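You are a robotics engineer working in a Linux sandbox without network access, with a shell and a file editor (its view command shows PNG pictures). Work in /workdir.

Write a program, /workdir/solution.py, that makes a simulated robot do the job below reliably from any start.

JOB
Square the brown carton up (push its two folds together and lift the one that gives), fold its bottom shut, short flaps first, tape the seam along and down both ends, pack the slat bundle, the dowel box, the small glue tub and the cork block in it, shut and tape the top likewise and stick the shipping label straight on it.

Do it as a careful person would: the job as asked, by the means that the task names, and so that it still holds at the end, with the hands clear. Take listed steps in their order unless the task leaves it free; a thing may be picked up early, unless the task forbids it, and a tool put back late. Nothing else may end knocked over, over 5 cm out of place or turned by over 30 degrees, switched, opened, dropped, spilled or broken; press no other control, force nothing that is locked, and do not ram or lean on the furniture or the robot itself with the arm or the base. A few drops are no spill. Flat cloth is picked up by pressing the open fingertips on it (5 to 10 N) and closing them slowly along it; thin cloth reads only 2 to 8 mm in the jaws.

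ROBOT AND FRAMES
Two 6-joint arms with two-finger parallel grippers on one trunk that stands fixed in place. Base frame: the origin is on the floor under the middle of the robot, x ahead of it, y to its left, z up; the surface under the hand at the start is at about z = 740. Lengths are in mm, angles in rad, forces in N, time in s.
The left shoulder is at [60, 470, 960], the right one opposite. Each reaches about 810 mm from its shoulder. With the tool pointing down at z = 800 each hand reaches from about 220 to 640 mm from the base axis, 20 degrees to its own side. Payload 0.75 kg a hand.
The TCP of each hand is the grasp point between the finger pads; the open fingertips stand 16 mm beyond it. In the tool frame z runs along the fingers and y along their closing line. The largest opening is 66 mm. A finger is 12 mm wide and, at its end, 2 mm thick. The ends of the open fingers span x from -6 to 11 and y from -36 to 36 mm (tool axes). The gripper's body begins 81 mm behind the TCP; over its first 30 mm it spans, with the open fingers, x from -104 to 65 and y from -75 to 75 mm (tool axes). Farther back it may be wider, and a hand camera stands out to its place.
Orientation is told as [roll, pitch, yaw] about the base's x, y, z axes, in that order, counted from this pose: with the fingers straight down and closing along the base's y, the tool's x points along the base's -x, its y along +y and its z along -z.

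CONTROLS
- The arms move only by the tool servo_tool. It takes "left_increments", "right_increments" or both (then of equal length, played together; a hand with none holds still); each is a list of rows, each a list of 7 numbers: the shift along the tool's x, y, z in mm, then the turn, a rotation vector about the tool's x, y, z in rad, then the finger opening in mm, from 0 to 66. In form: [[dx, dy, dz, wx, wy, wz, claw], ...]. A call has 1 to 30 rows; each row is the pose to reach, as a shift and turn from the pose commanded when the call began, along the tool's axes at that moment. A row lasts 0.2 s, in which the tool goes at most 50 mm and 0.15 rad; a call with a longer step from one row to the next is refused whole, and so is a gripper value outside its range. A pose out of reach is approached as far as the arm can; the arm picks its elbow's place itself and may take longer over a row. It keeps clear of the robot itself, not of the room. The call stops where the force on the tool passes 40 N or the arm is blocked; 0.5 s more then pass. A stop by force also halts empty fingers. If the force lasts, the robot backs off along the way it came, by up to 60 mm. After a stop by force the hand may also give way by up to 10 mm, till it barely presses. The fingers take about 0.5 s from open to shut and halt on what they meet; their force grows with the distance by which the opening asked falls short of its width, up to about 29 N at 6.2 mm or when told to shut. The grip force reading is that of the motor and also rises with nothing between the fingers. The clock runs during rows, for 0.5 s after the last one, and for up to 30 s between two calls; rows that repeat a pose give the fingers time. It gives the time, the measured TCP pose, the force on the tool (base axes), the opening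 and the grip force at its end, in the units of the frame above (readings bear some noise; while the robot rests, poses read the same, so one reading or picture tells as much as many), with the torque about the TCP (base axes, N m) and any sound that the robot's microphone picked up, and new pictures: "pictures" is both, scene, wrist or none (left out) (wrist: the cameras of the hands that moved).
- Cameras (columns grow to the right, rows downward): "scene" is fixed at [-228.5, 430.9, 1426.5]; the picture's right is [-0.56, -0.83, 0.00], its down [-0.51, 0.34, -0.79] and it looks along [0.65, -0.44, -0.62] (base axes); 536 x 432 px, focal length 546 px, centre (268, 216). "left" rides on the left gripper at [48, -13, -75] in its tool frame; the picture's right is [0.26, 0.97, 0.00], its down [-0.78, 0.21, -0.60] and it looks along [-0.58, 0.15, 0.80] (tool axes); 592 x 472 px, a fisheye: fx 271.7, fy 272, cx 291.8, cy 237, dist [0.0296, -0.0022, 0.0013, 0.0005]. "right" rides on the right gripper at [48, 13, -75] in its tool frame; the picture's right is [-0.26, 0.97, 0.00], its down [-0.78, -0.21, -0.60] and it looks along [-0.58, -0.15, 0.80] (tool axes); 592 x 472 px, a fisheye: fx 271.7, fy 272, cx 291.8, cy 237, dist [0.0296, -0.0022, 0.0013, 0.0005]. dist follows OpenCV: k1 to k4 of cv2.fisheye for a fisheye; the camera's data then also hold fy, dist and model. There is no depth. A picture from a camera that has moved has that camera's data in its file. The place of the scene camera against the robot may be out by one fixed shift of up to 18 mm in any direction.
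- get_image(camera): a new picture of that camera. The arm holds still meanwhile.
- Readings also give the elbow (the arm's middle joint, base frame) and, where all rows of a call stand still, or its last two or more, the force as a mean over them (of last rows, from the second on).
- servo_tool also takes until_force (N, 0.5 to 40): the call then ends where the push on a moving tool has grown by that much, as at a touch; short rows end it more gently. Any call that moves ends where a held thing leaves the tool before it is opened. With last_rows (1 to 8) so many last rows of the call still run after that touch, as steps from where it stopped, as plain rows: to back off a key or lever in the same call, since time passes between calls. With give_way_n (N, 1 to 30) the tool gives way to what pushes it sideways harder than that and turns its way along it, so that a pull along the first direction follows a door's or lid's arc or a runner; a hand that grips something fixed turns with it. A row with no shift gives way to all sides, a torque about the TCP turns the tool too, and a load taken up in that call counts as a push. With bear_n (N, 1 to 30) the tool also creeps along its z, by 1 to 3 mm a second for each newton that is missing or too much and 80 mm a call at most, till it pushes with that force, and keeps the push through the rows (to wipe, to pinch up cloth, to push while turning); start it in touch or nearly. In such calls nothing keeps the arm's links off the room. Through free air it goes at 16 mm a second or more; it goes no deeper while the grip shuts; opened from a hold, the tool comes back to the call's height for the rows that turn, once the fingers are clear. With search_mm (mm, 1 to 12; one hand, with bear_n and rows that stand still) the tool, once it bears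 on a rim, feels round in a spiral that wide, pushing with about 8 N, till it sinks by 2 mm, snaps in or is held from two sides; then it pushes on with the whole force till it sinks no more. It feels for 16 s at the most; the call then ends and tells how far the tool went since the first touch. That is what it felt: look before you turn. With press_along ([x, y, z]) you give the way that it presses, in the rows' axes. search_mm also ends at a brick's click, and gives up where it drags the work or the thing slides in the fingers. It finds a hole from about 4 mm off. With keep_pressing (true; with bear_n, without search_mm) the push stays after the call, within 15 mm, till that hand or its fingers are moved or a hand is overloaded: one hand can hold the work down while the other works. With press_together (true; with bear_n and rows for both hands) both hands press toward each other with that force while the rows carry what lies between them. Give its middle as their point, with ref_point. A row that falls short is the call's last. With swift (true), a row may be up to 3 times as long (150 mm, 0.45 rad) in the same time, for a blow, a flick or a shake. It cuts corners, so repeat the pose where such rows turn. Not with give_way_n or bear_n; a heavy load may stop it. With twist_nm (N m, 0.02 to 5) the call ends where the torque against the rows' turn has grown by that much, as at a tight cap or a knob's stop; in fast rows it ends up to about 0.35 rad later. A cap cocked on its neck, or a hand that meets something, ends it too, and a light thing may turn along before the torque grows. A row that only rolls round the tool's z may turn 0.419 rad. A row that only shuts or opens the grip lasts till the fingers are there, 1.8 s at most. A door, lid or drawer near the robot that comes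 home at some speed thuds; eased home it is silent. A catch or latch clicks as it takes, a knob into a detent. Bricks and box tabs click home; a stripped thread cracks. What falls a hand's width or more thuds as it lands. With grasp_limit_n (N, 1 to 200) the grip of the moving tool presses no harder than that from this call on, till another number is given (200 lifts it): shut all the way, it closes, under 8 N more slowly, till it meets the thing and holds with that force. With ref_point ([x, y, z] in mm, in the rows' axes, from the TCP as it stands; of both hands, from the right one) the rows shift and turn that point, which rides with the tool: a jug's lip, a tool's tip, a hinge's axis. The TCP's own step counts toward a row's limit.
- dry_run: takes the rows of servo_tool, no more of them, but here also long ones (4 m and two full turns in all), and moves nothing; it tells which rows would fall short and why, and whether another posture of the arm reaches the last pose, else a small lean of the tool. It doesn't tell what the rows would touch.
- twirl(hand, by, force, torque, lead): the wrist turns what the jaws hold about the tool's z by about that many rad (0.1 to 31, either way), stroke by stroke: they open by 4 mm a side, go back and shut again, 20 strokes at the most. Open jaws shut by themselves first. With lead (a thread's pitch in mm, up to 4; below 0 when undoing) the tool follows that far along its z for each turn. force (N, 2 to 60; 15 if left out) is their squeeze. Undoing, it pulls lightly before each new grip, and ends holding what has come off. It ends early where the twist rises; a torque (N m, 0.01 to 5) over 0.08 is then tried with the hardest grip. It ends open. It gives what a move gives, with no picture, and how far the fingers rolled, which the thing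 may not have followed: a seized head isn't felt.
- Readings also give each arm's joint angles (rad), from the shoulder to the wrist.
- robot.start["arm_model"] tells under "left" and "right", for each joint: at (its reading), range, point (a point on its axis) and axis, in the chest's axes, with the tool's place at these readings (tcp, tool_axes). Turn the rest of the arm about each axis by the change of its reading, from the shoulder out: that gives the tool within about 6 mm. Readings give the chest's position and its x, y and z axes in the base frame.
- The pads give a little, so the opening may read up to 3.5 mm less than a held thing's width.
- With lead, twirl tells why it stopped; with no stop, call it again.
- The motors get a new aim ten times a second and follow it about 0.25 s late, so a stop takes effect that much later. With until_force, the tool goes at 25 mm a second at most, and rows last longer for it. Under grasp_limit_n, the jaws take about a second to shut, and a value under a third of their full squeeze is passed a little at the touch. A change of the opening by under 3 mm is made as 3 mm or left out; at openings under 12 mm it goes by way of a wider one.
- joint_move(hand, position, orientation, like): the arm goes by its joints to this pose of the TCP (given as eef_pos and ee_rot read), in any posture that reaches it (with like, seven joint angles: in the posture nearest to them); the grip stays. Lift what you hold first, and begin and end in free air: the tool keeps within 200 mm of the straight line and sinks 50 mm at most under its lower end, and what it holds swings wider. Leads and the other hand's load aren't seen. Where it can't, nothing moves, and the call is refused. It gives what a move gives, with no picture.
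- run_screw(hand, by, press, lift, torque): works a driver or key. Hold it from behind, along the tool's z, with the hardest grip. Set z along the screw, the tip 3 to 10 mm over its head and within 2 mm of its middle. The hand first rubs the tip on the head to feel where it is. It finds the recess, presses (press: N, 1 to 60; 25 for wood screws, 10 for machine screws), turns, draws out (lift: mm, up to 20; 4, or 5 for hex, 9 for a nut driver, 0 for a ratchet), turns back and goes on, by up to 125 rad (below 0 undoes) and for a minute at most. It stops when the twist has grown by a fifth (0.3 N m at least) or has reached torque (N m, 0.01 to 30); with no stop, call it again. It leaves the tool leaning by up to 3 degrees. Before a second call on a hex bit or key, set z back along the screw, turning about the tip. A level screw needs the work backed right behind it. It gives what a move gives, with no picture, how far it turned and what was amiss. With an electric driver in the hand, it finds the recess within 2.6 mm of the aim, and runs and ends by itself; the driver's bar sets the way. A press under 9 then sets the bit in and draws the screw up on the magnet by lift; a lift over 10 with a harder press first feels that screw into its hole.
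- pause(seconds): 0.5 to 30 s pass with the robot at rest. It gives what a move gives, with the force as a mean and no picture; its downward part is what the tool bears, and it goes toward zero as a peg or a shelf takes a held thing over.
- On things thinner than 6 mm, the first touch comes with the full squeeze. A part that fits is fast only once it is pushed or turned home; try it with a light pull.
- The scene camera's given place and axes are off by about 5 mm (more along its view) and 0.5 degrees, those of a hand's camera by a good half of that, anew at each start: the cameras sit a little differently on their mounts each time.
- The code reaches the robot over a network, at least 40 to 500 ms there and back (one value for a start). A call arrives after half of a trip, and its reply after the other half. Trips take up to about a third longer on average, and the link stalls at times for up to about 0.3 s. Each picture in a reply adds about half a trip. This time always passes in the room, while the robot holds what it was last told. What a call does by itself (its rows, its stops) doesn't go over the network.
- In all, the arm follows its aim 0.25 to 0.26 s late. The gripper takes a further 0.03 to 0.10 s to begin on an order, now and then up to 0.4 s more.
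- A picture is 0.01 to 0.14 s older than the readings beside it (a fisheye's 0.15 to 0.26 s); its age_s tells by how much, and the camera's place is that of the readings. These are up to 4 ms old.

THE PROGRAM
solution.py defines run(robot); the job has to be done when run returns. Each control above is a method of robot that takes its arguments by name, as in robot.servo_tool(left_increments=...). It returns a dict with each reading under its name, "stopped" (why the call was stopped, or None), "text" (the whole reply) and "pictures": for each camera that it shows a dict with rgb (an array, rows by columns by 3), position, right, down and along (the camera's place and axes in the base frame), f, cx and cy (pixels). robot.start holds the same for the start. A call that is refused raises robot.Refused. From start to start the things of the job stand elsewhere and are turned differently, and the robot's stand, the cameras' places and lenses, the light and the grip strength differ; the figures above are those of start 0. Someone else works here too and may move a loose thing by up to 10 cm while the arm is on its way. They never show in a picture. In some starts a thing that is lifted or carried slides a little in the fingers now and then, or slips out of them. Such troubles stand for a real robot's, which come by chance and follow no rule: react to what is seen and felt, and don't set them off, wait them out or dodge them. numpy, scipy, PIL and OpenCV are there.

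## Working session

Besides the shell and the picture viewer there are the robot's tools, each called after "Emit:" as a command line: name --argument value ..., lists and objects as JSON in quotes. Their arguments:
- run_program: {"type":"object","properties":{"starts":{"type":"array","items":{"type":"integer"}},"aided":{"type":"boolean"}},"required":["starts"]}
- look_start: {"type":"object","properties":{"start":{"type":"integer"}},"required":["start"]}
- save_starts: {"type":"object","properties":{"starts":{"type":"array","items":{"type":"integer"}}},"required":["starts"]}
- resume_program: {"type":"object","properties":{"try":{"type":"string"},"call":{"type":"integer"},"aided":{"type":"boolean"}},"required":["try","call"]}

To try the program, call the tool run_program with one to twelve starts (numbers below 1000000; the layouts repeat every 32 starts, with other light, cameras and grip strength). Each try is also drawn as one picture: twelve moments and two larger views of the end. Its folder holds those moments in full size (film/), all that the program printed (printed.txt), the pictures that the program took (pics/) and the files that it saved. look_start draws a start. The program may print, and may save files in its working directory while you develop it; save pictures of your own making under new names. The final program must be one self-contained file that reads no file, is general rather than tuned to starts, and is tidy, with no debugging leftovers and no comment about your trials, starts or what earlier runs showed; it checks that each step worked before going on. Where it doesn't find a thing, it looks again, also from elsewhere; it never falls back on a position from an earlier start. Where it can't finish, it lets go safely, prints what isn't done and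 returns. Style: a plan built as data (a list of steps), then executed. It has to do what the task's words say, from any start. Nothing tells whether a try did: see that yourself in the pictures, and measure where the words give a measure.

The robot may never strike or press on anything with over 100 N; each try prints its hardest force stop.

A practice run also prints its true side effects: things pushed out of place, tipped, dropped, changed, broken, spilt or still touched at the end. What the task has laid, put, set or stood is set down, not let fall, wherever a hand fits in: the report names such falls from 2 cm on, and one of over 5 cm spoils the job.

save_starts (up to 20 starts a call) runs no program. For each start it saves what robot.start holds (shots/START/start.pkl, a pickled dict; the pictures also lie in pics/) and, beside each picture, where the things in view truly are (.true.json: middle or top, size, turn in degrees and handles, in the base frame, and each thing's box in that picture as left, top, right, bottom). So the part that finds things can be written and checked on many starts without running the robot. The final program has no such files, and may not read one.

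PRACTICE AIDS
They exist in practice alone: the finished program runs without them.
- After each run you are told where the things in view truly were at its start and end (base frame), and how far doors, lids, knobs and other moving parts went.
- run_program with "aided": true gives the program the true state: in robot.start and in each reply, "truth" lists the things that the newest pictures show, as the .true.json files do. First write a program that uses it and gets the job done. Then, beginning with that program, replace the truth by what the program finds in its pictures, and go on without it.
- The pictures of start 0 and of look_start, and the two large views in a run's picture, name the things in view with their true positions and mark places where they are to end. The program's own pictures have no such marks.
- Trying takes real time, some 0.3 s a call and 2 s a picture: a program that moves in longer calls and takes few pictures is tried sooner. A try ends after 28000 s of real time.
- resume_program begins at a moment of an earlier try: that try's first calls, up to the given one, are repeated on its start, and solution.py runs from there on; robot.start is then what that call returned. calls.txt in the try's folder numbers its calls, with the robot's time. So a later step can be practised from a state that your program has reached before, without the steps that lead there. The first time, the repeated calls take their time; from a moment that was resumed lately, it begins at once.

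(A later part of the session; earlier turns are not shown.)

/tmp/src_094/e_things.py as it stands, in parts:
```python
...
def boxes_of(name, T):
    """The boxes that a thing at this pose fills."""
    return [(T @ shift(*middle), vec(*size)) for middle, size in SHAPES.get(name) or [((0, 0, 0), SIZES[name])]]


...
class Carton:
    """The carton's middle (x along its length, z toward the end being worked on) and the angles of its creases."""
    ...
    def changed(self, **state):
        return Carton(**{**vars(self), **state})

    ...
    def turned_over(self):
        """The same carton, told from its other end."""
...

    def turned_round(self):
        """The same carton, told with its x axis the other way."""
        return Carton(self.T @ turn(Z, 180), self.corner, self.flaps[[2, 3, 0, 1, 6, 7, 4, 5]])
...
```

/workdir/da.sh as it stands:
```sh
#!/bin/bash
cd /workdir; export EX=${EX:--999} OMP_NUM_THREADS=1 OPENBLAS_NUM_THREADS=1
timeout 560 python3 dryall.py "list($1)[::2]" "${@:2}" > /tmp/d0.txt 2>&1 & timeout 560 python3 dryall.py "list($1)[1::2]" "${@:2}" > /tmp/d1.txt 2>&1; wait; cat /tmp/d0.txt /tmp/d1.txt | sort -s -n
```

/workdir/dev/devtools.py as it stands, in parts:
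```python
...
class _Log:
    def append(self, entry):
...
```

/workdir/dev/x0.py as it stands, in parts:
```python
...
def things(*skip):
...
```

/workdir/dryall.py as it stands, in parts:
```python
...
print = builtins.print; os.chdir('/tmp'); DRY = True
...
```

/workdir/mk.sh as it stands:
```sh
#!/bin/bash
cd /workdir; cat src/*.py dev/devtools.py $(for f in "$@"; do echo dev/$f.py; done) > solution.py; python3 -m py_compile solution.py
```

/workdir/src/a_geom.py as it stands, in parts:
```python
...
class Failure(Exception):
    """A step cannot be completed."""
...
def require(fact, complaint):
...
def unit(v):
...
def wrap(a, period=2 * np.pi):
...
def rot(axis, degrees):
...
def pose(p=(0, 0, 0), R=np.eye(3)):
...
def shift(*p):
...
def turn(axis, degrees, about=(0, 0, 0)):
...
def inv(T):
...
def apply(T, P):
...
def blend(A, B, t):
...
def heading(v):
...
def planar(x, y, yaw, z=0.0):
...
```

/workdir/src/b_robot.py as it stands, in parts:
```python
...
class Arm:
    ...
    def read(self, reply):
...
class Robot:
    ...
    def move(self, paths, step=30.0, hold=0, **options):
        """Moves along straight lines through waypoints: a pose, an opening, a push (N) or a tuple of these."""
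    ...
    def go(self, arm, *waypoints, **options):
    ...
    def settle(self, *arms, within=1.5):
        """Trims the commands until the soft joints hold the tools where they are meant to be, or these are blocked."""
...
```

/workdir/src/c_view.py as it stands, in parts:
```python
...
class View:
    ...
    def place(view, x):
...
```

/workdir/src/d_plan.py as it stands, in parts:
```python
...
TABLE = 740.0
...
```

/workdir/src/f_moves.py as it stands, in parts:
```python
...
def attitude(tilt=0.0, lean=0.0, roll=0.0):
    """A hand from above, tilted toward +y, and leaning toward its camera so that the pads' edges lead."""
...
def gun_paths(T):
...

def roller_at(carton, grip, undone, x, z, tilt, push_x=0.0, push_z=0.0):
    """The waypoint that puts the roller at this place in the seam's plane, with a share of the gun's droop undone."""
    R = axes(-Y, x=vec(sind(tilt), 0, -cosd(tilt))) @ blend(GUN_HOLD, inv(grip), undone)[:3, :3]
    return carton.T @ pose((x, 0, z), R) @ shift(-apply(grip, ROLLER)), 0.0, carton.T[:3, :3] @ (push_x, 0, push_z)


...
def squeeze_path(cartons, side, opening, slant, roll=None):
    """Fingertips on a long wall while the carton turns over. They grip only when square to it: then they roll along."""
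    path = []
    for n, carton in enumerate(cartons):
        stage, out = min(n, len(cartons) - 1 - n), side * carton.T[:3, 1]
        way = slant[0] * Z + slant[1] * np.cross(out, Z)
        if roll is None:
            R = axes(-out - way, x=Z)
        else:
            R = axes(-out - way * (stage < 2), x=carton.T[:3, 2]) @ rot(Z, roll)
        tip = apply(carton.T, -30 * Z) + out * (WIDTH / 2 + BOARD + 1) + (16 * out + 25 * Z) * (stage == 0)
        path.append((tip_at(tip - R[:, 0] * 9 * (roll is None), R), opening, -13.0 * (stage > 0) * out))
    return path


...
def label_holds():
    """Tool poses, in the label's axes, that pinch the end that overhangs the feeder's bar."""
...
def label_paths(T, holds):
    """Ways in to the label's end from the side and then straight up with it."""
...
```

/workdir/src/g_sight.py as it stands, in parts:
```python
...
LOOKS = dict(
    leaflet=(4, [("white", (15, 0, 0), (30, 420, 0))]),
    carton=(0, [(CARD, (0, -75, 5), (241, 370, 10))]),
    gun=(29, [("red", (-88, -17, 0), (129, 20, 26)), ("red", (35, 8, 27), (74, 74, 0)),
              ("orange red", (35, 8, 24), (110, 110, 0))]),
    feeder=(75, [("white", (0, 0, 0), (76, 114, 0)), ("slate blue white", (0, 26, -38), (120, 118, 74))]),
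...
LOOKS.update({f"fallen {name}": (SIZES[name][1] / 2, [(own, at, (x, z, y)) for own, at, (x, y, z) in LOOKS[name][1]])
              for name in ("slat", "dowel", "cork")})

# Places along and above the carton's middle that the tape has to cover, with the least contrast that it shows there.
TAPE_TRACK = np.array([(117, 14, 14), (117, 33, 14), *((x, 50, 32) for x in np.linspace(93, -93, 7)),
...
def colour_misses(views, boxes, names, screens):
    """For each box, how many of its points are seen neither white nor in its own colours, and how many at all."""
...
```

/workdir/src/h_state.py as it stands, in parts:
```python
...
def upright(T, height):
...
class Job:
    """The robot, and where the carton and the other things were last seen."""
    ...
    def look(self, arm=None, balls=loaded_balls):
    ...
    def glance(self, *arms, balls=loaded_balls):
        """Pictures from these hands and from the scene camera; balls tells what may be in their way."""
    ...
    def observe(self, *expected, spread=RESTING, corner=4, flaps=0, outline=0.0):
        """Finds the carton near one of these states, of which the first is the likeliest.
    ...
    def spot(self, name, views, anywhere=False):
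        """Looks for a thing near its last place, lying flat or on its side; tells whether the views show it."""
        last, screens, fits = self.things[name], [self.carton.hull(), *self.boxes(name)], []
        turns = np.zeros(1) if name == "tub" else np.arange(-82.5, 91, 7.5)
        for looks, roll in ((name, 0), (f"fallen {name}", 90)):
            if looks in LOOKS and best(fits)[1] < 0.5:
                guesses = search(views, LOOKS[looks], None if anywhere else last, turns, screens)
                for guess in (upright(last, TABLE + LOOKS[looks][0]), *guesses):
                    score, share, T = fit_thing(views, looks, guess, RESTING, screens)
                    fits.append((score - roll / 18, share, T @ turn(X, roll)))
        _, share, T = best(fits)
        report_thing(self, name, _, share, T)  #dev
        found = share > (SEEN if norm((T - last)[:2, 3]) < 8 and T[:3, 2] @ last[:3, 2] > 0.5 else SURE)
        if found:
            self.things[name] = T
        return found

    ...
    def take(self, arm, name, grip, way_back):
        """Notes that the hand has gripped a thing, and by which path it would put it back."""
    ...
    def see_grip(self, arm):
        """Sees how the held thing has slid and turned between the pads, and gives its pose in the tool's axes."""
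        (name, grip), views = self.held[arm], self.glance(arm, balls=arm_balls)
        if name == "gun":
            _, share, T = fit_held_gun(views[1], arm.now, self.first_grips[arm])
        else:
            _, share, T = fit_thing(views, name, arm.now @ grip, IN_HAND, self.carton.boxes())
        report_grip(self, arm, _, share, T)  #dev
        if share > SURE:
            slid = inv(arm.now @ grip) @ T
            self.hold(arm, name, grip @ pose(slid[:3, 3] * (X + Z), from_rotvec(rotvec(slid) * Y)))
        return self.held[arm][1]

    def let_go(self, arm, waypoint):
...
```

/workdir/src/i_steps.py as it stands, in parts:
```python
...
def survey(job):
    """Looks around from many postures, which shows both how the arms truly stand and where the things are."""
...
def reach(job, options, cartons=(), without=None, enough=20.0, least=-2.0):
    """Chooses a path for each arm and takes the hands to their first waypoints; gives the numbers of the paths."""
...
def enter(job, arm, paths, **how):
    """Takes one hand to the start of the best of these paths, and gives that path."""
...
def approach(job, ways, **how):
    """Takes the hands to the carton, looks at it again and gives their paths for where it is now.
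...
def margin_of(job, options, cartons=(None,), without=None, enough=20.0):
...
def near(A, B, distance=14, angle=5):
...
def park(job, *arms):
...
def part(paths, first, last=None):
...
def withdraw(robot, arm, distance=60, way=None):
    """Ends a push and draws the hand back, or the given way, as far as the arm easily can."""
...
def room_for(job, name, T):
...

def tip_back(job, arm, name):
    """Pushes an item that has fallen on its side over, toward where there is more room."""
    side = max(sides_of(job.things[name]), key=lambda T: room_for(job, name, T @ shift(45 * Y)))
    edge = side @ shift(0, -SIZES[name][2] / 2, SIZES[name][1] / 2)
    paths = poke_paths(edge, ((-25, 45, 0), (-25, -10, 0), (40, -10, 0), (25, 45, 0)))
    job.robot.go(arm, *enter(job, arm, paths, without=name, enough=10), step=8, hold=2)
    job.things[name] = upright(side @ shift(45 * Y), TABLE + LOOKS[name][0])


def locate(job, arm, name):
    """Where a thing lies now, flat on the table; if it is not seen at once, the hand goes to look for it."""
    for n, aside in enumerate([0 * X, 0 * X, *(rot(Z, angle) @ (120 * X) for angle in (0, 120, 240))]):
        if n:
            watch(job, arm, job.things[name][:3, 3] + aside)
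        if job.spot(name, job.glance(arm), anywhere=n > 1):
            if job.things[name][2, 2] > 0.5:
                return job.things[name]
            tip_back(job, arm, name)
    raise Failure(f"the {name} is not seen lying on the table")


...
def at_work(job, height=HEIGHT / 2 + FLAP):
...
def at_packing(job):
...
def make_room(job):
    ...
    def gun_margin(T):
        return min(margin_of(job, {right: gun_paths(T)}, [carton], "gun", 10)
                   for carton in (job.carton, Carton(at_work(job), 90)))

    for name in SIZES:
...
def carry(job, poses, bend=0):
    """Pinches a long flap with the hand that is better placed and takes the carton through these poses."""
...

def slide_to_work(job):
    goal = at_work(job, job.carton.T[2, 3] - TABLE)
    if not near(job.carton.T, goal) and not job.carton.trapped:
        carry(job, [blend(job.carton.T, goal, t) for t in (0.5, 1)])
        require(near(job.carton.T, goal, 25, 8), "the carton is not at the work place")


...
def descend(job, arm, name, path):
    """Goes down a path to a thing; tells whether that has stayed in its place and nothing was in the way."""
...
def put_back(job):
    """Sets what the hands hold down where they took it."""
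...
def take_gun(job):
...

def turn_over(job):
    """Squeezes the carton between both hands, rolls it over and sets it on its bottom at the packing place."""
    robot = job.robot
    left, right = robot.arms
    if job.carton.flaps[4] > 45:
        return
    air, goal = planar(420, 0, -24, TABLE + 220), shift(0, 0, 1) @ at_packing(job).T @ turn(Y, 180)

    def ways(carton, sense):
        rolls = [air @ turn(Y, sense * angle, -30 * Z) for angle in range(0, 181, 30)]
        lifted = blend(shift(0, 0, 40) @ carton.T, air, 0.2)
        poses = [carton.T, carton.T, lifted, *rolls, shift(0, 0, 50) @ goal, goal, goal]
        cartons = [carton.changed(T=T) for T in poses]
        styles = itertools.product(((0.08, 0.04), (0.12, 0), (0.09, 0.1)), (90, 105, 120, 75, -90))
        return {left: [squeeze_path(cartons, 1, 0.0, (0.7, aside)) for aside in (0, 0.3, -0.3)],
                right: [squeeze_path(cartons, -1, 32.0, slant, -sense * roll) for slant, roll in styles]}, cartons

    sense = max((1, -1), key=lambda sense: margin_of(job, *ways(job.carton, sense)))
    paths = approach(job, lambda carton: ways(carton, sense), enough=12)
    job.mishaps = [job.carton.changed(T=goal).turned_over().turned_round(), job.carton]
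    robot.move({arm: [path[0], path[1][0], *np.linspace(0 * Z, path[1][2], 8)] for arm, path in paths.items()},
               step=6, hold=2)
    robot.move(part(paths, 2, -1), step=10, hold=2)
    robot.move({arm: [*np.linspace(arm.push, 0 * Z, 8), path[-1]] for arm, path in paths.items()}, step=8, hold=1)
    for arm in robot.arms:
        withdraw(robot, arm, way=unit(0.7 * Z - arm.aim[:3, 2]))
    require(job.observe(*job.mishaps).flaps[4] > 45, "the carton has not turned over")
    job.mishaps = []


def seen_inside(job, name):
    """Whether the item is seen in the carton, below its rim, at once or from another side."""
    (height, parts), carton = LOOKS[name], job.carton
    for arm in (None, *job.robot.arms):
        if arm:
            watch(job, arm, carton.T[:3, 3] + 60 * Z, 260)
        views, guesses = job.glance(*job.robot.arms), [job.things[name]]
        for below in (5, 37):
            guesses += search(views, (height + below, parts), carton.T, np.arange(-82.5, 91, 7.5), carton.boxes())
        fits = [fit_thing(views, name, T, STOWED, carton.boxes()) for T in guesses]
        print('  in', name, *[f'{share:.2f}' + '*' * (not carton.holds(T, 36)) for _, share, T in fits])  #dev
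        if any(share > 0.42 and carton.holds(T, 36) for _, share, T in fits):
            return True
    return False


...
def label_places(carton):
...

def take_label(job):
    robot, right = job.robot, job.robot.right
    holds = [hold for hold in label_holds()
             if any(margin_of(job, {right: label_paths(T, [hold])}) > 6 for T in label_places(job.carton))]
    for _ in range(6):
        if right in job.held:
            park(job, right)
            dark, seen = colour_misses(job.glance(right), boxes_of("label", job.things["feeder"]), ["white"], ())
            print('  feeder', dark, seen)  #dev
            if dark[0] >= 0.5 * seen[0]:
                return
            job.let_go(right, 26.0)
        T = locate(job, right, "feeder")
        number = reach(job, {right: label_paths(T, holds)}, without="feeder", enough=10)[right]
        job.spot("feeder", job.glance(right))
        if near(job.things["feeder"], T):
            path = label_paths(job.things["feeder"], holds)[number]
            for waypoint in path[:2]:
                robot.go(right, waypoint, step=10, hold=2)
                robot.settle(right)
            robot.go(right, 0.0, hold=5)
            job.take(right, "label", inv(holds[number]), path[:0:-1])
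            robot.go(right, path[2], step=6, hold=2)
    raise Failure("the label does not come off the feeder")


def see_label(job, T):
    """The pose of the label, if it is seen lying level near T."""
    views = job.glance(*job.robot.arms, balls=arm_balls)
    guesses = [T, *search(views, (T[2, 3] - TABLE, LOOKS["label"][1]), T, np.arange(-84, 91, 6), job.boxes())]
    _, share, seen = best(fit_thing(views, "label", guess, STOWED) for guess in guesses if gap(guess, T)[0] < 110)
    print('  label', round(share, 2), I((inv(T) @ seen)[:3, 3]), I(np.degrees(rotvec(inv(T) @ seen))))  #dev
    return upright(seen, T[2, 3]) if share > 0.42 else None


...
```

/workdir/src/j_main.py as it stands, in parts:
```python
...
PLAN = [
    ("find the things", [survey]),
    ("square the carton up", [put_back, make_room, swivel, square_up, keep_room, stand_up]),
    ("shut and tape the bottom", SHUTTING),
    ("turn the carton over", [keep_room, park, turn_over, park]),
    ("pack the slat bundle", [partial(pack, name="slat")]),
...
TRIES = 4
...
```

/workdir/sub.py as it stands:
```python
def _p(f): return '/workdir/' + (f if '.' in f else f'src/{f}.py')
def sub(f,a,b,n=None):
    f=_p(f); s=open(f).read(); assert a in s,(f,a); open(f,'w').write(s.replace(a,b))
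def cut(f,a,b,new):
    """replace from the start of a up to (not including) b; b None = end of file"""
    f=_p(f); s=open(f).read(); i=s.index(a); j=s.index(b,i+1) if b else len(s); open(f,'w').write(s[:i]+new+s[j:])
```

```bash
cd /workdir && cp -r src bak/src_102 && python3 - <<'EOF'
import glob,re,numpy as np
rows={'2':[], '8':[]}
for d in sorted(glob.glob('/workdir/runs/09[68]_start*')+glob.glob('/workdir/runs/100_start*')):
    try: L=open(d+'/out.txt').read().split('\n')
    except: continue
    last=None; first=None
    for l in L:
        w=l.split()
        if w and w[0].startswith('C#'): last=(int(w[3]),int(w[4]),int(w[6][1:]))
        if w and w[0]=='CK' and w[2] in('stand_up','slide_to_work'): first=last
        if w and w[0]=='CK' and w[2]=='fold_back_flap':
            k='2' if w[1][0] in '23' else '8'
            rows[k].append((d[-3:],*(np.array(last)-(392,-65,-33))))
for k in rows: print(k,' '.join(f'{a}:{b},{c},{d}' for a,b,c,d in rows[k]))
EOF
cat dryall.py | cut -c1-260; cat dc.sh
```

```text
2 128:-3,-2,0 133:3,-7,2 134:2,0,0 135:14,-4,-2 136:4,-9,-1 137:11,-9,2 138:-6,-6,-1 139:18,-14,2 147:-1,1,0 157:23,-21,-1 157:40,-13,5 158:10,-8,0 139:18,-14,1 140:19,-12,0 141:1,2,0 142:6,-6,0 143:2,-3,0 144:-4,0,1 145:-12,-11,-2 146:12,-3,1 148:-5,3,0 149:23,-21,1 150:-1,-3,0 151:-4,-5,-1 161:5,-6,-2 162:-3,1,-1 163:-4,1,0 164:-5,2,-1 171:21,-8,2 172:11,-13,0 174:12,-9,0 178:9,-7,0 184:-3,-5,0 185:-6,-7,-1 186:4,0,0 187:0,-8,2
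8 128:0,7,-2 133:8,3,-1 134:1,7,-3 135:11,1,-7 136:16,4,-8 137:13,-4,-2 147:5,9,-8 158:12,0,-2 140:17,-3,-1 141:1,9,-2 143:2,5,-4 144:2,7,-3 148:2,14,-8 148:1,15,-8 149:37,-14,-4 150:1,7,-1 151:6,8,-4 161:11,1,-3 162:3,6,-2 163:3,9,-3 171:20,-8,-3 174:13,0,-5 178:15,-3,-3 184:3,6,-3 185:1,8,-2 186:6,8,-3 187:16,-3,-7 187:16,-2,-6
"""dryall.py LAYOUTS STEPS: kinematic run on layouts from shots"""
import sys, glob, os, builtins
exec(compile(open('/workdir/solution.py').read(), 'solution.py', 'exec'))
print = builtins.print; os.chdir('/tmp'); DRY = True
ROWS = [0]
def _set(a, q):
    a.q, a.aim, a.joints = q, a.fk(q), q - a.offset; a.reading = a.fk(a.joints)
def play(self, tracks, **o):
    ROWS[0] += max(map(len, tracks.values())) + 3
    ms = []
    for k in range(max(map(len, tracks.values()))):
        ms.append(ball_distance(*[loaded_balls(a, a.q, a.opening) for a in self.arms]))
        for a, rows in tracks.items():
            q, w, a.push = rows[min(k, len(rows) - 1)]
            d = gap(a.aim, a.fk(q))
            if d[0] > 48 or d[1] > 8.3 or abs(q - a.q).max() > .5: print('LONG ROW', a.name, d, q - a.q)
            _set(a, q); a.opening = w; a.width = (21 if a.name == 'right' else 50) if w == 0 and ('grasp_limit_n' in o or len(a.cargo) > 1) else w
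    L, R = self.arms; m = ball_distance(*[loaded_balls(a, a.q, a.opening) for a in self.arms])
    m = min(m, *ms)
    if m < 8: print('HANDS CLOSE', round(m), 'bare', round(ball_distance(*[arm_balls(a, a.q, a.opening) for a in self.arms])))
def jump(self, a, q): os.environ.get("J") and print("J", a.name, a.q, q, a.aim[:3, 3].round(), a.fk(q)[:3, 3].round()); _set(a, q); a.synced = True; ROWS[0] += 8
Robot.play, Robot.jump, Robot.look, Robot.call = play, jump, lambda *a: None, lambda *a, **k: dict(text='', stopped=None)
Robot.heard = property(lambda s: 'rip ' * 5 + 'snap', lambda s, v: None)
def _obs(s, *e, **k):
    s.carton = e[0] if e else s.carton
    if s.carton.T[2, 2] > .9 and s.carton.corner == 84: s.carton = s.carton.changed(corner=83)
    return s.carton
def _spot(s, name, *a, **k): s.things[name] = upright(s.things[name], TABLE + LOOKS[name][0]); return True
Job.observe, Job.spot, Job.glance, Job.see_grip = _obs, _spot, lambda *a, **k: [], lambda s, arm: s.held[arm][1]
import json
search = lambda *a: []
colour_misses = lambda *a: ([9], [9])
tape_contrast = lambda *a: np.ones(11) * 50
fit_thing = lambda v, n, T, *a: (50, .7, T)
def make(s):
    d = pickle.load(open(f'/workdir/shots/{s}/start.pkl', 'rb')); TRUTH.clear()
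    for c in ['scene', 'left', 'right']:
        for t in json.load(open(f'/workdir/shots/{s}/pics/000_{c}.true.json'))['things']: TRUTH.setdefault(t['name'], dict(t, seen=0))
    for k, v in json.load(open('/workdir/extra.json')).get(str(s), {}).items(): TRUTH.setdefault(k, v)
    if 'brown carton' not in TRUTH:
        g = ground_of(true_carton()); TRUTH['brown carton'] = dict(centre=g[:3, 3], yaw=heading(g[:3, 0]) - 90, seen=0)
    l = TRUTH['shipping label']['centre']
    TRUTH.setdefault('red tape gun', dict(centre=[520, l[1] + 170, 769], yaw=8)); TRUTH.setdefault('small glue tub', dict(centre=[600, 400, 757], yaw=8))
    job = Job(type('L', (), dict(start=d)))
    job.things = {k: true_pose(k) for k in NAMES if k != 'label'}; t = TRUTH.get('leaflet', dict(centre=[830, TRUTH['brown carton']['centre'][1] - 60, 873], yaw=-90))
    job.things['leaflet'] = planar(*t['centre'][:2], t['yaw'] + 90, 744) @ shift(-96, 0, 0); t = TRUTH['brown carton']
    job.carton = lying(planar(*t['centre'][:2], t['yaw'] + 90, TABLE), 2)
    job.ground = cv2.convexHull(np.float32(np.concatenate([apply(T, CORNERS * size) for T, size in job.boxes()])[:, :2]))
    job.edge = {21: 340, 29: 316, 8: 300, 9: 304, 11: 300, 14: 300, 18: 300}.get(s, 280)
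    for a in job.robot.arms: _set(a, HOME)
    return job
if os.environ.get('OE'): exec(os.environ['OE'])
for s in eval(sys.argv[1]):
    job = make(s); out = []
    print = lambda *a, **k: out.append(str(round(max(a[1], -99))) if a[0] == '  pick' and not os.environ.get('V') else ' '.join(map(str, a))) if a[0] not in ('  touch', '  contact', '  grip', '  down', '  tape', '  in', '  label', '  feeder') else 0
    try:
        for n, (title, steps) in enumerate(PLAN):
            if n == 0: continue
            if len(sys.argv) > 2 and str(n) not in sys.argv[2].split(','):
                if n == 2: job.carton = Carton(at_work(job), 83)
                if n == 3: job.carton = Carton(at_work(job), 87, [90] * 4 + [0] * 4)
                if n == 4: job.carton = at_packing(job).changed(corner=93)
                if 5 <= n <= 8: job.things.pop(steps[0].keywords['name'])
                if n == 9: job.homes.setdefault('gun', job.things['gun']); job.carton = Carton(at_work(job, 47.5), 93, [90] * 8)
                continue
            out.append(f'|{n}:'); t = time.time()
            for step in steps: step(job)
            if time.time() - t > 15: out.append(f'({time.time() - t:.0f}s)')
    except Failure as e: out.append(f'FAIL {e}')
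    builtins.print(s, *out, flush=True, sep=os.environ.get('V') and '\n' or ' ')
#!/bin/bash
/workdir/da.sh "$@" | sed 's/slide 130//; s/style [0-9]* [0-9]*//g; s/ (array([^)]*), [-0-9]*)//g; s/  */ /g' | awk '{o=$1; for(i=2;i<=NF;i++) if ($i !~ /^[0-9]+$/ || $i<2) o=o" "$i; print o}' | sed 's/\( |[0-9]*:\)* |/ |/g' | cut -c1-220
```

```bash
cd /workdir && ./mk.sh rep y1 && (./da.sh 'range(32)' 1 | grep -c "spot gun" > /tmp/before.txt); cat /tmp/before.txt; python3 - <<'EOF'
from sub import *
sub('i_steps', '''        return min(margin_of(job, {right: gun_paths(T)}, [carton], "gun", 10)
                   for carton in (job.carton, Carton(at_work(job), 90)))
''', '''        cartons = job.carton, Carton(at_work(job), 90), Carton(at_work(job) @ planar(8, -12, -5), 90)
        return min(margin_of(job, {right: gun_paths(T)}, [carton], "gun", 10) for carton in cartons)
''')
sub('i_steps', '''def slide_to_work(job):
    goal = at_work(job, job.carton.T[2, 3] - TABLE)
    if not near(job.carton.T, goal) and not job.carton.trapped:
        carry(job, [blend(job.carton.T, goal, t) for t in (0.5, 1)])
        require(near(job.carton.T, goal, 25, 8), "the carton is not at the work place")
''', '''def clasp(job, course):
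    """Squeezes the carton between both hands and takes it through the poses that course(pose, sense) gives."""
    robot = job.robot
    left, right = robot.arms

    def ways(carton, sense):
        poses = [carton.T, *course(carton.T, sense)]
        cartons = [carton.changed(T=T) for T in (poses[0], *poses, poses[-1])]
        styles = itertools.product(((0.08, 0.04), (0.12, 0), (0.09, 0.1)), (90, 105, 120, 75, -90))
        return {left: [squeeze_path(cartons, 1, 0.0, (0.7, aside)) for aside in (0, 0.3, -0.3)],
                right: [squeeze_path(cartons, -1, 32.0, slant, -sense * roll) for slant, roll in styles]}, cartons

    sense = max((1, -1), key=lambda sense: margin_of(job, *ways(job.carton, sense)))
    paths = approach(job, lambda carton: ways(carton, sense), enough=12)
    end = ways(job.carton, sense)[1][-1]
    job.mishaps = [end if end.T[2, 2] > 0 else end.turned_over().turned_round(), job.carton]
    robot.move({arm: [path[0], path[1][0], *np.linspace(0 * Z, path[1][2], 8)] for arm, path in paths.items()},
               step=6, hold=2)
    robot.move(part(paths, 2, -1), step=10, hold=2)
    robot.move({arm: [*np.linspace(arm.push, 0 * Z, 8), path[-1]] for arm, path in paths.items()}, step=8, hold=1)
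    for arm in robot.arms:
        withdraw(robot, arm, way=unit(0.7 * Z - arm.aim[:3, 2]))
    job.observe(*job.mishaps)
    job.mishaps = []


def slide_to_work(job):
    """Moves the standing carton to the work place: by a flap, or by its walls if the flaps lean over it."""
    goal = at_work(job, job.carton.T[2, 3] - TABLE)
    if job.carton.trapped and not near(job.carton.T, goal, 20, 6):
        with contextlib.suppress(Unreachable):
            clasp(job, lambda T, _: [shift(0, 0, 4) @ blend(T, goal, t) for t in (0, 0.5, 1)] + [goal])
    elif not job.carton.trapped and not near(job.carton.T, goal):
        carry(job, [blend(job.carton.T, goal, t) for t in (0.5, 1)])
        require(near(job.carton.T, goal, 25, 8), "the carton is not at the work place")
''')
s=open('/workdir/src/i_steps.py').read()
a=s.index('def turn_over(job):'); b=s.index('def seen_inside')
s=s[:a]+'''def turn_over(job):
    """Lifts the carton between both hands, rolls it over and sets it on its bottom at the packing place."""
    air, goal = planar(420, 0, -24, TABLE + 220), shift(0, 0, 1) @ at_packing(job).T @ turn(Y, 180)

    def course(T, sense):
        rolls = [air @ turn(Y, sense * angle, -30 * Z) for angle in range(0, 181, 30)]
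        return [blend(shift(0, 0, 40) @ T, air, 0.2), *rolls, shift(0, 0, 50) @ goal, goal]

    if job.carton.flaps[4] < 45:
        clasp(job, course)
    require(job.carton.flaps[4] > 45, "the carton has not turned over")


'''+s[b:]
a=s.index('def take_label(job):'); b=s.index('def see_label')
s=s[:a]+'''def pinch_label(job, T, hold):
    """Lifts the label at this pose by its end; if the fingers also meet the feeder's bar, they go farther out."""
    robot, right = job.robot, job.robot.right
    robot.go(right, label_paths(T, [hold])[0][0], step=10, hold=2)
    robot.settle(right)
    for out in (0, 7, 14, 21):
        path = label_paths(T @ shift(0, -out, 0), [hold])[0]
        robot.go(right, path[1], step=10, hold=2)
        robot.settle(right)
        robot.go(right, 0.0, hold=5)
        print('  pinch', out, right.width)  #dev
        if right.width < 2:
            job.take(right, "label", inv(hold), path[:0:-1])
            robot.go(right, path[2], step=6, hold=2)
            return
        robot.go(right, path[1], hold=3)
    robot.go(right, path[0], step=10)


def take_label(job):
    """Takes the label off its feeder, whose place is best known from the first look around."""
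    right, T = job.robot.right, job.things["feeder"]
    holds = [hold for hold in label_holds()
             if any(margin_of(job, {right: label_paths(place, [hold])}) > 6 for place in label_places(job.carton))]
    for deeper in (0, 5, 5, 10, 10, 0):
        if right in job.held:
            park(job, right)
            dark, seen = colour_misses(job.glance(right), boxes_of("label", T), ["white"], ())
            print('  feeder', dark, seen)  #dev
            if dark[0] >= 0.5 * seen[0]:
                return
            job.let_go(right, 26.0)
        T = T if near(locate(job, right, "feeder"), T) else job.things["feeder"]
        hold = holds[reach(job, {right: label_paths(T, holds)}, without="feeder", enough=10)[right]]
        if not job.spot("feeder", job.glance(right)) or near(job.things["feeder"], T):
            job.things["feeder"] = T
            pinch_label(job, T @ shift(0, deeper, 0), hold)
    raise Failure("the label does not come off the feeder")


'''+s[b:]
open('/workdir/src/i_steps.py','w').write(s)
sub('f_moves', '''    path = []
    for n, carton in enumerate(cartons):
        stage, out = min(n, len(cartons) - 1 - n), side * carton.T[:3, 1]
''', '''    path, level = [], np.clip(TABLE + 85 - cartons[0].T[2, 3], -30, 30)
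    for n, carton in enumerate(cartons):
        stage, out = min(n, len(cartons) - 1 - n), side * carton.T[:3, 1]
''')
sub('f_moves', 'tip = apply(carton.T, -30 * Z) + out', 'tip = apply(carton.T, level * Z) + out')
sub('f_moves', '"""Fingertips on a long wall while the carton turns over. They grip only when square to it: then they roll along."""', '"""Fingertips on a long wall near the open end. They grip only when square to it: then they roll along with it."""')
EOF
grep -n "class Failure" -A22 src/a_geom.py; cat da.sh
```

```text
0
18:class Failure(Exception):
19-    """A step cannot be completed."""
20-
21-
22-class Refusal(Failure):
23-    """The robot did not accept a call, or kept an arm from going where it was told."""
24-
25-
26-class Slip(Failure):
27-    """What a hand held has left it."""
28-
29-
30-def require(fact, complaint):
31-    if not fact:
32-        raise Failure(complaint)
33-
34-
35-# ---------------------------------------------------------------- geometry
36-
37-def vec(*a):
38-    return np.array(a, float)
39-
40-
#!/bin/bash
cd /workdir; export EX=${EX:--999} OMP_NUM_THREADS=1 OPENBLAS_NUM_THREADS=1
timeout 560 python3 dryall.py "list($1)[::2]" "${@:2}" > /tmp/d0.txt 2>&1 & timeout 560 python3 dryall.py "list($1)[1::2]" "${@:2}" > /tmp/d1.txt 2>&1; wait; cat /tmp/d0.txt /tmp/d1.txt | sort -s -n
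```

```bash
cd /workdir && head -3 /tmp/d0.txt | cut -c1-300; python3 - <<'EOF'
from sub import *
sub('i_steps', '''    if job.carton.trapped and not near(job.carton.T, goal, 20, 6):
        with contextlib.suppress(Unreachable):
            clasp(job, lambda T, _: [shift(0, 0, 4) @ blend(T, goal, t) for t in (0, 0.5, 1)] + [goal])
    elif not job.carton.trapped and not near(job.carton.T, goal):
''', '''    if near(job.carton.T, goal):
        return
    if job.carton.trapped:
        clasp(job, lambda T, _: [shift(0, 0, 4) @ blend(T, goal, t) for t in (0, 0.5, 1)] + [goal])
    else:
''')
sub('i_steps', '''    sense = max((1, -1), key=lambda sense: margin_of(job, *ways(job.carton, sense)))
    paths = approach(job, lambda carton: ways(carton, sense), enough=12)
    end''', '''    margin, sense = max((margin_of(job, *ways(job.carton, sense)), sense) for sense in (1, -1))
    print('  clasp', round(margin, 1))  #dev
    if margin < -2:
        return
    paths = approach(job, lambda carton: ways(carton, sense), enough=12)
    end''')
sub('i_steps', '"""Squeezes the carton between both hands and takes it through the poses that course(pose, sense) gives."""', '"""Squeezes the carton between both hands, if they can get there, and takes it along course(pose, sense)."""')
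EOF
```

```text
Traceback (most recent call last):
  File "/workdir/dryall.py", line 63, in <module>
    if 5 <= n <= 8: job.things.pop(steps[0].keywords['name'])
```

```bash
cd /workdir && python3 - <<'EOF'
from sub import *
s=open('/workdir/dryall.py').read()
s=s.replace("if n == 2: job.carton = Carton(at_work(job), 83)","if n == 1: job.carton = Carton(at_work(job), 83)").replace("if n == 3: job.carton = Carton(at_work(job), 87","if n == 2: job.carton = Carton(at_work(job), 87").replace("if n == 4: job.carton = at_packing","if n == 3: job.carton = at_packing").replace("if 5 <= n <= 8:","if 4 <= n <= 7:").replace("if n == 9: job.homes","if n == 8: job.homes").replace("'  label', '  feeder')","'  label', '  feeder', '  pinch', '  clasp')")
open('/workdir/dryall.py','w').write(s)
sub('g_sight', '''              for name in ("slat", "dowel", "cork")})
''', '''              for name in ("slat", "dowel", "cork")})
LOOKS["fallen gun"] = 29, [("red", (-88, 17, 0), (129, 20, 26)), ("orange red", (35, -8, 22), (110, 110, 0))]
''')
sub('h_state', '''for looks, roll in ((name, 0), (f"fallen {name}", 90)):''', '''for looks, roll in ((name, 0), (f"fallen {name}", 180 if name == "gun" else 90)):''')
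sub('h_state', 'fits.append((score - roll / 18, share, T @ turn(X, roll)))', 'fits.append((score - 5 * bool(roll), share, T @ turn(X, roll)))')
sub('h_state', 'lying flat or on its side; tells', 'lying as it should or fallen over; tells')
sub('f_moves', '''def roller_at(''', '''def upending_paths(T, spot):
    """Ways to stand the overturned gun on its nose by its handle's end, to turn it and to lay it down at the spot."""
    def arc(gun, angles):
        nose = upright(gun @ shift(156, -17, 0), TABLE)
        return [apply(nose, rot(Y, angle) @ (-276, 0, 29)) for angle in angles]

    rise, fall = arc(T, (0, 30, 50, 70, 85, 100)), arc(spot, (90, 70, 50, 30, 0))
    places = [rise[0] + 70 * Z, *rise, *np.linspace(rise[-1], fall[0], 5) + 35 * Z, *fall, fall[-1] + 70 * Z]
    turned, openings = np.r_[[0] * 7, np.linspace(0, 1, 5), [1] * 6], [44.0] * 2 + [0.0] * 15 + [44.0]
    first, askew = heading(T[:, 0]), wrap(heading(spot[:, 0]) - heading(T[:, 0]), 360)
    return [[(pose(p, attitude(0, 0, first + roll + share * (askew + swing))), opening)
             for p, share, opening in zip(places, turned, openings)] for roll in (0, 180) for swing in (180, -180)]


def roller_at(''')
sub('i_steps', '''def locate(job, arm, name):''', '''def upend_gun(job):
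    """Turns the overturned gun back; in a light grip it pivots between the pads."""
    robot, right, T = job.robot, job.robot.right, job.things["gun"]
    spots = [planar(*T[:2, 3], yaw, T[2, 3]) @ shift(y * Y) for yaw in (0, 20, -20, 40, -40) for y in (0, 40, -40)]
    paths = [path for spot in spots for path in upending_paths(T, spot)
             if room_for(job, "gun", spot) > 5 and margin_of(job, {right: gun_paths(spot)}, without="gun") > 0]
    path = enter(job, right, paths, without="gun", enough=10)
    if descend(job, right, "gun", path[:2]):
        robot.go(right, 0.0, hold=8, grasp_limit_n=8)
        for w in path[2:-1]: robot.go(right, w, step=10, hold=1); job.look(); st('u', right)  #dev
        #robot.go(right, *path[2:-1], step=10, hold=2)
        robot.go(right, 44.0, hold=3, grasp_limit_n=200)
        job.things["gun"] = upright(T, T[2, 3])
    withdraw(robot, right, 70)


def locate(job, arm, name):''')
sub('i_steps', '''            tip_back(job, arm, name)
    raise''', '''            if name == "gun":
                upend_gun(job)
            else:
                tip_back(job, arm, name)
    raise''')
EOF
cat > dev/y6.py <<'EOF'
STOP = 2; TRIES = 1; SHIFT = 0
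def survey2(job):
    keep = LOOKS['gun']; LOOKS['gun'] = LOOKS['fallen gun']
    survey(job); LOOKS['gun'] = keep
def flip_test(job):
    locate(job, job.robot.right, 'gun'); take_gun(job); put_back(job)
PLAN[0] = ('s', [survey2]); PLAN[1] = ('probe', [flip_test])
EOF
./mk.sh rep y1; grep -n "def wrap" -A3 src/a_geom.py; cat > /tmp/ue.py <<'EOF'
def _t(job):
    T = job.things['gun']; job.things['gun'] = T @ turn(X, 180, -17 * Y); upend_gun(job)
PLAN[1] = ('x', [make_room, lambda job: setattr(job, 'carton', Carton(at_work(job), 90, [90]*4+[0]*4)), _t]); del PLAN[2:]
st = lambda *a: 0; Job.look = lambda *a: 0
EOF
OE="$(cat /tmp/ue.py)" ./dc.sh 'range(32)'
```

```text
50:def wrap(a, period=2 * np.pi):
51-    return (a + period / 2) % period - period / 2
52-
53-
0 |1: -99 right [-99, -99, -99, -99, -99, -99, -99, -99, -99, -99, -99, -99] [40, 26, 56, 66, 31, None, None, None, None, None, None, None, None, 4, 8, 12, 16, 16] FAIL the hands cannot get there
Traceback (most recent call last):
File "/workdir/dryall.py", line 67, in <module>
for step in steps: step(job)
~~~~^^^^^
File "<string>", line 2, in _t
File "solution.py", line 1699, in upend_gun
File "solution.py", line 1625, in enter
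File "solution.py", line 1610, in reach
File "solution.py", line 2634, in explain
return _wrapfunc(a, 'argmax', axis=axis, out=out, **kwds)
return _wrapit(obj, method, *args, **kwds)
result = getattr(arr, method)(*args, **kwds)
ValueError: attempt to get argmax of an empty sequence
1 |1: spot gun 9.1 -99 right [-99, -99, -99, -99, -99, -99, -99, -99, -99, -99, -99, -99] [44, 32, 60, 54, None, None, None, None, None, None, None, None, None, None, None, None, None, None] FAIL the hands cannot get the
2 |1: spot slat 8.0 spot gun 10.0 -99 right [-99, -99, -99, -99, -99, -99, -99, -99, -99, -99, -99, -99] [43, 31, 58, 64, 33, None, None, None, None, None, None, None, None, 25, 33, 41, 28, 41] FAIL the hands cannot get 
3 |1: spot gun 5.3 -99 right [-99, -99, -99, -99, -99, -99, -99, -99, -99, -99, -99, -99, -99, -99, -99, -99] [55, 45, 52, None, None, None, None, None, None, None, None, None, None, None, 8, 23, 27, 27] FAIL the hands c
4 |1: spot slat 8.0 -99 right [-99, -99, -99, -99, -99, -99, -99, -99, -99, -99, -99, -99, -99, -99, -99, -99] [45, 33, 61, 50, None, None, None, None, None, None, None, None, None, None, 19, 25, 30, 30] FAIL the hands c
5 |1: spot slat 8.0 spot gun 2.3 -99 right [-99, -99, -99, -99] [56, 47, 48, None, None, None, None, None, None, None, None, None, None, None, None, 14, 17, 17] FAIL the hands cannot get there
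6 |1: spot slat 8.0 spot gun 2.1 -99 right [-99, -99, -99, -99, -99, -99, -99, -99, -99, -99, -99, -99, -99, -99, -99, -99] [43, 32, None, None, None, None, None, None, None, None, None, None, None, None, None, 4, 34, 34
7 |1: spot gun 1.4 -99 right [-99, -99, -99, -99] [50, 40, 63, 30, None, None, None, None, None, None, None, None, None, None, None, None, None, None] FAIL the hands cannot get there
8 |1: -99 right [-99, -99, -99, -99, -99, -99, -99, -99, -99, -99, -99, -99, -99, -99, -99, -99] [44, 31, 60, 56, None, None, None, None, None, None, None, None, None, None, 25, 31, 32, 37] FAIL the hands cannot get ther
9 |1: spot slat 2.3 spot gun 10.0 -99 right [-99, -99, -99, -99, -99, -99, -99, -99, -99, -99, -99, -99, -99, -99, -99, -99] [48, 37, 64, 41, None, None, None, None, None, None, None, None, None, None, None, None, None, 
10 |1: spot gun 6.1 -99 right [-99, -99, -99, -99, -99, -99, -99, -99, -99, -99, -99, -99, -99, -99, -99, -99] [49, 37, 64, 44, None, None, None, None, None, None, None, None, None, None, 11, 15, 19, 19] FAIL the hands c
11 |1: spot slat 8.0 spot gun 9.5 -99 right [-99, -99, -99, -99, -99, -99, -99, -99, -99, -99, -99, -99] [53, 43, 58, 24, None, None, None, None, None, None, None, None, None, None, 12, 16, 19, 19] FAIL the hands cannot 
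12 |1: -99 right [-99, -99, -99, -99, -99, -99, -99, -99, -99, -99, -99, -99, -99, -99, -99, -99] [44, 31, 60, 54, None, None, None, None, None, None, None, None, None, None, 10, 14, 18, 18] FAIL the hands cannot get the
13 |1: spot slat 7.0 spot gun 10.0 -99 right [-99, -99, -99, -99, -99, -99, -99, -99, -99, -99, -99, -99, -99, -99, -99, -99] [58, 49, 43, None, None, None, None, None, None, None, None, None, None, None, None, 30, 34, 3
14 |1: spot gun 0.9 1 -99 right [-99, -99, -99, -99, -99, -99, -99, -99, -99, -99, -99, -99] [60, 50, 39, None, None, None, None, None, None, None, None, None, None, None, None, 32, 37, 37] FAIL the hands cannot get ther
15 |1: spot gun 8.3 -99 right [-99, -99, -99, -99, -99, -99, -99, -99, -99, -99, -99, -99] [44, 31, 60, 56, None, None, None, None, None, None, None, None, None, None, 29, 36, 32, 43] FAIL the hands cannot get there
16 |1: spot dowel 8.0 spot gun 10.0 -99 right [-99, -99, -99, -99, -99, -99, -99, -99, -99, -99, -99, -99, -99, -99, -99, -99] [49, 38, 21, None, None, None, None, None, None, None, None, None, None, None, None, 9, 32, 3
17 |1: spot gun 10.0 -99 right [-99, -99, -99, -99, -99, -99, -99, -99, -99, -99, -99, -99, -99, -99, -99, -99] [54, 44, 55, None, None, None, None, None, None, None, None, None, None, None, None, 26, 31, 31] FAIL the ha
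18 |1: spot slat 7.0 spot gun 4.4 -99 right [-99, -99, -99, -99, -99, -99, -99, -99, -99, -99, -99, -99] [30, 19, None, None, None, None, None, None, None, None, None, None, None, None, None, None, 23, 35] FAIL the hands
19 |1: spot tub 8.0 -99 right [-99, -99, -99, -99, -99, -99, -99, -99, -99, -99, -99, -99, -99, -99, -99, -99] [40, 26, 56, 66, 30, None, None, None, None, None, None, None, None, -1, 1, 4, 7, 7] FAIL the hands cannot ge
20 |1: spot gun 10.0 -99 right [-99, -99, -99, -99, -99, -99, -99, -99, -99, -99, -99, -99, -99, -99, -99, -99] [53, 43, 60, 33, None, None, None, None, None, None, None, None, None, None, 3, 5, 8, 8] FAIL the hands cann
21 |1: spot slat -2.0 -99 right [-99, -99, -99, -99, -99, -99, -99, -99, -99, -99, -99, -99, -99, -99, -99, -99] [47, 36, 64, 40, None, None, None, None, None, None, None, None, None, None, 5, 8, 11, 11] FAIL the hands c
23 |1: spot tub 8.0 -99 right [-99, -99, -99, -99, -99, -99, -99, -99, -99, -99, -99, -99, -99, -99, -99, -99] [46, 34, 62, 47, None, None, None, None, None, None, None, None, None, None, 26, 32, 33, 38] FAIL the hands c
25 |1: -99 right [-99, -99, -99, -99, -99, -99, -99, -99, -99, -99, -99, -99, -99, -99, -99, -99] [43, 30, 59, 58, None, None, None, None, None, None, None, None, None, 3, 6, 10, 14, 14] FAIL the hands cannot get there
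27 |1: spot gun 10.0 -99 right [-99, -99, -99, -99, -99, -99, -99, -99] [60, 51, 40, None, None, None, None, None, None, None, None, None, None, None, None, 35, 40, 40] FAIL the hands cannot get there
29 |1: spot dowel 5.8 -99 right [-99, -99, -99, -99, -99, -99, -99, -99, -99, -99, -99, -99, -99, -99, -99, -99] [44, 32, 60, 53, None, None, None, None, None, None, None, None, None, None, 22, 28, 33, 34] FAIL the hands
31 |1: spot gun 10.0 -99 right [-99, -99, -99, -99, -99, -99, -99, -99] [50, 40, 63, 31, None, None, None, None, None, None, None, None, None, None, 0, 2, 4, 4] FAIL the hands cannot get there
```

```bash
cd /workdir; python3 - <<'EOF'
from sub import *
s=open('/workdir/src/f_moves.py').read()
a=s.index('def upending_paths'); b=s.index('def roller_at(')
s=s[:a]+'''def upending_paths(T, spot):
    """Ways to raise the overturned gun by its handle's end, to roll it about the handle and to lay it on the spot."""
    def arc(gun):
        nose = upright(gun @ shift(156, -17, 0), TABLE)
        return [nose @ pose(rot(Y, angle) @ (-277, 0, 29), attitude(0, 35)) for angle in (0, 20, 40, 55)]

    rise, fall, paths = arc(T), arc(spot)[::-1], []
    for first, swing in itertools.product((0, 180), (180, -180)):
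        aloft = [shift(0, 0, 55) @ blend(rise[-1], fall[0], t) @ turn(Z, t * swing) for t in np.linspace(0, 1, 7)]
        poses = [*rise, *aloft, *(hold @ turn(Z, swing) for hold in fall)]
        path = [(hold @ turn(Z, first), 0.0) for hold in poses]
        paths.append([(shift(0, 0, 70) @ path[0][0], 44.0), (path[0][0], 44.0), *path[1:]])
    return paths


'''+s[b:]
open('/workdir/src/f_moves.py','w').write(s)
s=open('/workdir/src/i_steps.py').read()
a=s.index('def upend_gun'); b=s.index('def locate(')
s=s[:a]+'''def upend_gun(job):
    """Turns the overturned gun back. In a light grip it pivots between the pads, and a firm one locks it."""
    robot, right, T = job.robot, job.robot.right, job.things["gun"]
    spots = [planar(*T[:2, 3], yaw, T[2, 3]) @ shift(y * Y) for yaw in (0, 20, -20, 40, -40) for y in (0, 40, -40)]
    spot = max(spots, key=lambda spot: min(
        room_for(job, "gun", spot), 8,
        *(margin_of(job, {right: paths}, without="gun") for paths in (gun_paths(spot), upending_paths(T, spot)))))
    path = enter(job, right, upending_paths(T, spot), without="gun", enough=10)
    if descend(job, right, "gun", path[:2]):
        for squeeze_n, waypoints in ((8, path[2:5]), (200, path[5:-3]), (8, path[-3:])):
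            robot.go(right, 0.0, hold=8, grasp_limit_n=squeeze_n)
            for w in waypoints: robot.go(right, w, step=10, hold=1); 'DRY' in globals() or (job.look(), st('u', right))  #dev
            robot.go(right, *waypoints, step=10, hold=2) if 0 else 0
        robot.go(right, 44.0, hold=3, grasp_limit_n=200)
        job.things["gun"] = spot
    withdraw(robot, right, 70, Z)


'''+s[b:]
open('/workdir/src/i_steps.py','w').write(s)
EOF
./mk.sh rep y1; OE="$(cat /tmp/ue.py)" ./dc.sh 'range(32)' | cut -c1-200
```

```text
0 |1:
1 |1: spot gun 9.1
2 |1: spot slat 8.0 spot gun 10.0
3 |1: spot gun 5.3 1
4 |1: spot slat 8.0
5 |1: spot slat 8.0 spot gun 2.3
6 |1: spot slat 8.0 spot gun 2.1 -99 right [-99, -99, -99, -99] [26, 20, 30, 45, 15, None, None, None, None, None, 8, 13, 30, 36, 19, 8] FAIL the hands cannot get there
7 |1: spot gun 1.4
8 |1:
9 |1: spot slat 2.3 spot gun 10.0
10 |1: spot gun 6.1
11 |1: spot slat 8.0 spot gun 9.5
12 |1:
13 |1: spot slat 7.0 spot gun 10.0 -2 FAIL the hands cannot get there
14 |1: spot gun 0.9 1 -12 FAIL the hands cannot get there
15 |1: spot gun 8.3
16 |1: spot dowel 8.0 spot gun 10.0 -99 right [-99, -99, -99, -99] [26, 20, 30, 44, 27, None, 15, 19, 20, 20, 18, 14, 28, 36, 19, 7] FAIL the hands cannot get there
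17 |1: spot gun 10.0 -1
18 |1: spot slat 7.0 spot gun 4.4 -99 right [-99, -99, -99, -99] [20, 13, 26, 40, None, None, None, None, None, None, None, None, None, 43, 28, 17] FAIL the hands cannot get there
19 |1: spot tub 8.0
20 |1: spot gun 10.0
21 |1: spot slat -2.0 -99 right [-99, -99, -99, -99] [-5, 6, 0, 20, 32, 43, 43, 42, 42, 43, 35, 3, 6, 15, 2, 7] FAIL the hands cannot get there
22 |1: spot tub 8.0 spot gun -7.7 -12 FAIL the hands cannot get there
23 |1: spot tub 8.0
24 |1: spot gun 10.0
25 |1:
26 |1: spot cork 8.0
27 |1: spot gun 10.0 -9 FAIL the hands cannot get there
28 |1:
29 |1: spot dowel 5.8
30 |1: spot gun 4.7 -99 right [-99, -99, -99, -99] [51, 35, 53, 43, 26, None, 22, 30, 36, 35, 17, 19, 24, 27, 11, 4] FAIL the hands cannot get there
31 |1: spot gun 10.0
```

```bash
cd /workdir && ./mk.sh rep y6 && grep -n "def restore" -A14 dev/devtools.py | cut -c1-200
```

```text
70:def restore(link):
71-    """job and the name of the last finished step, if this is a resumed try"""
72-    for t in link.start.get('truth') or []: TRUTH[t['name']] = dict(t, seen=0)
73-    if link.start['time'] < 0.3: return None, None
74-    fs = [(abs(float(f.split('_')[-2]) + 1 - link.start['time']) // 1.6 + abs(float(f.split('_')[-1][:-4]) - link.start['right_eef_pos'][0]) // 2, -os.path.getmtime(f), f) for f in glob.glob('/work
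75-    f = min(fs); s, DEV['calls'], t, name = pickle.load(open(f[2], 'rb')); print('restored', f[2][14:], name, round(f[0], 2))
76-    for k, v in t.items(): TRUTH.setdefault(k, v)
77-    job = upgrade(_unflat(pickle.loads(s), {})); job.robot.link = link
78-    for a in job.robot.arms:
79-        a.read(link.start)
80-        for k in ('push', 'pushing'): a.__dict__.setdefault(k, np.zeros(3))
81-        a.__dict__.setdefault('cargo', np.zeros((0, 4))); a.__dict__.setdefault('synced', False)
82-    return job, name
83-def run_steps(link, make, steps):
84-    job, done = restore(link)
```

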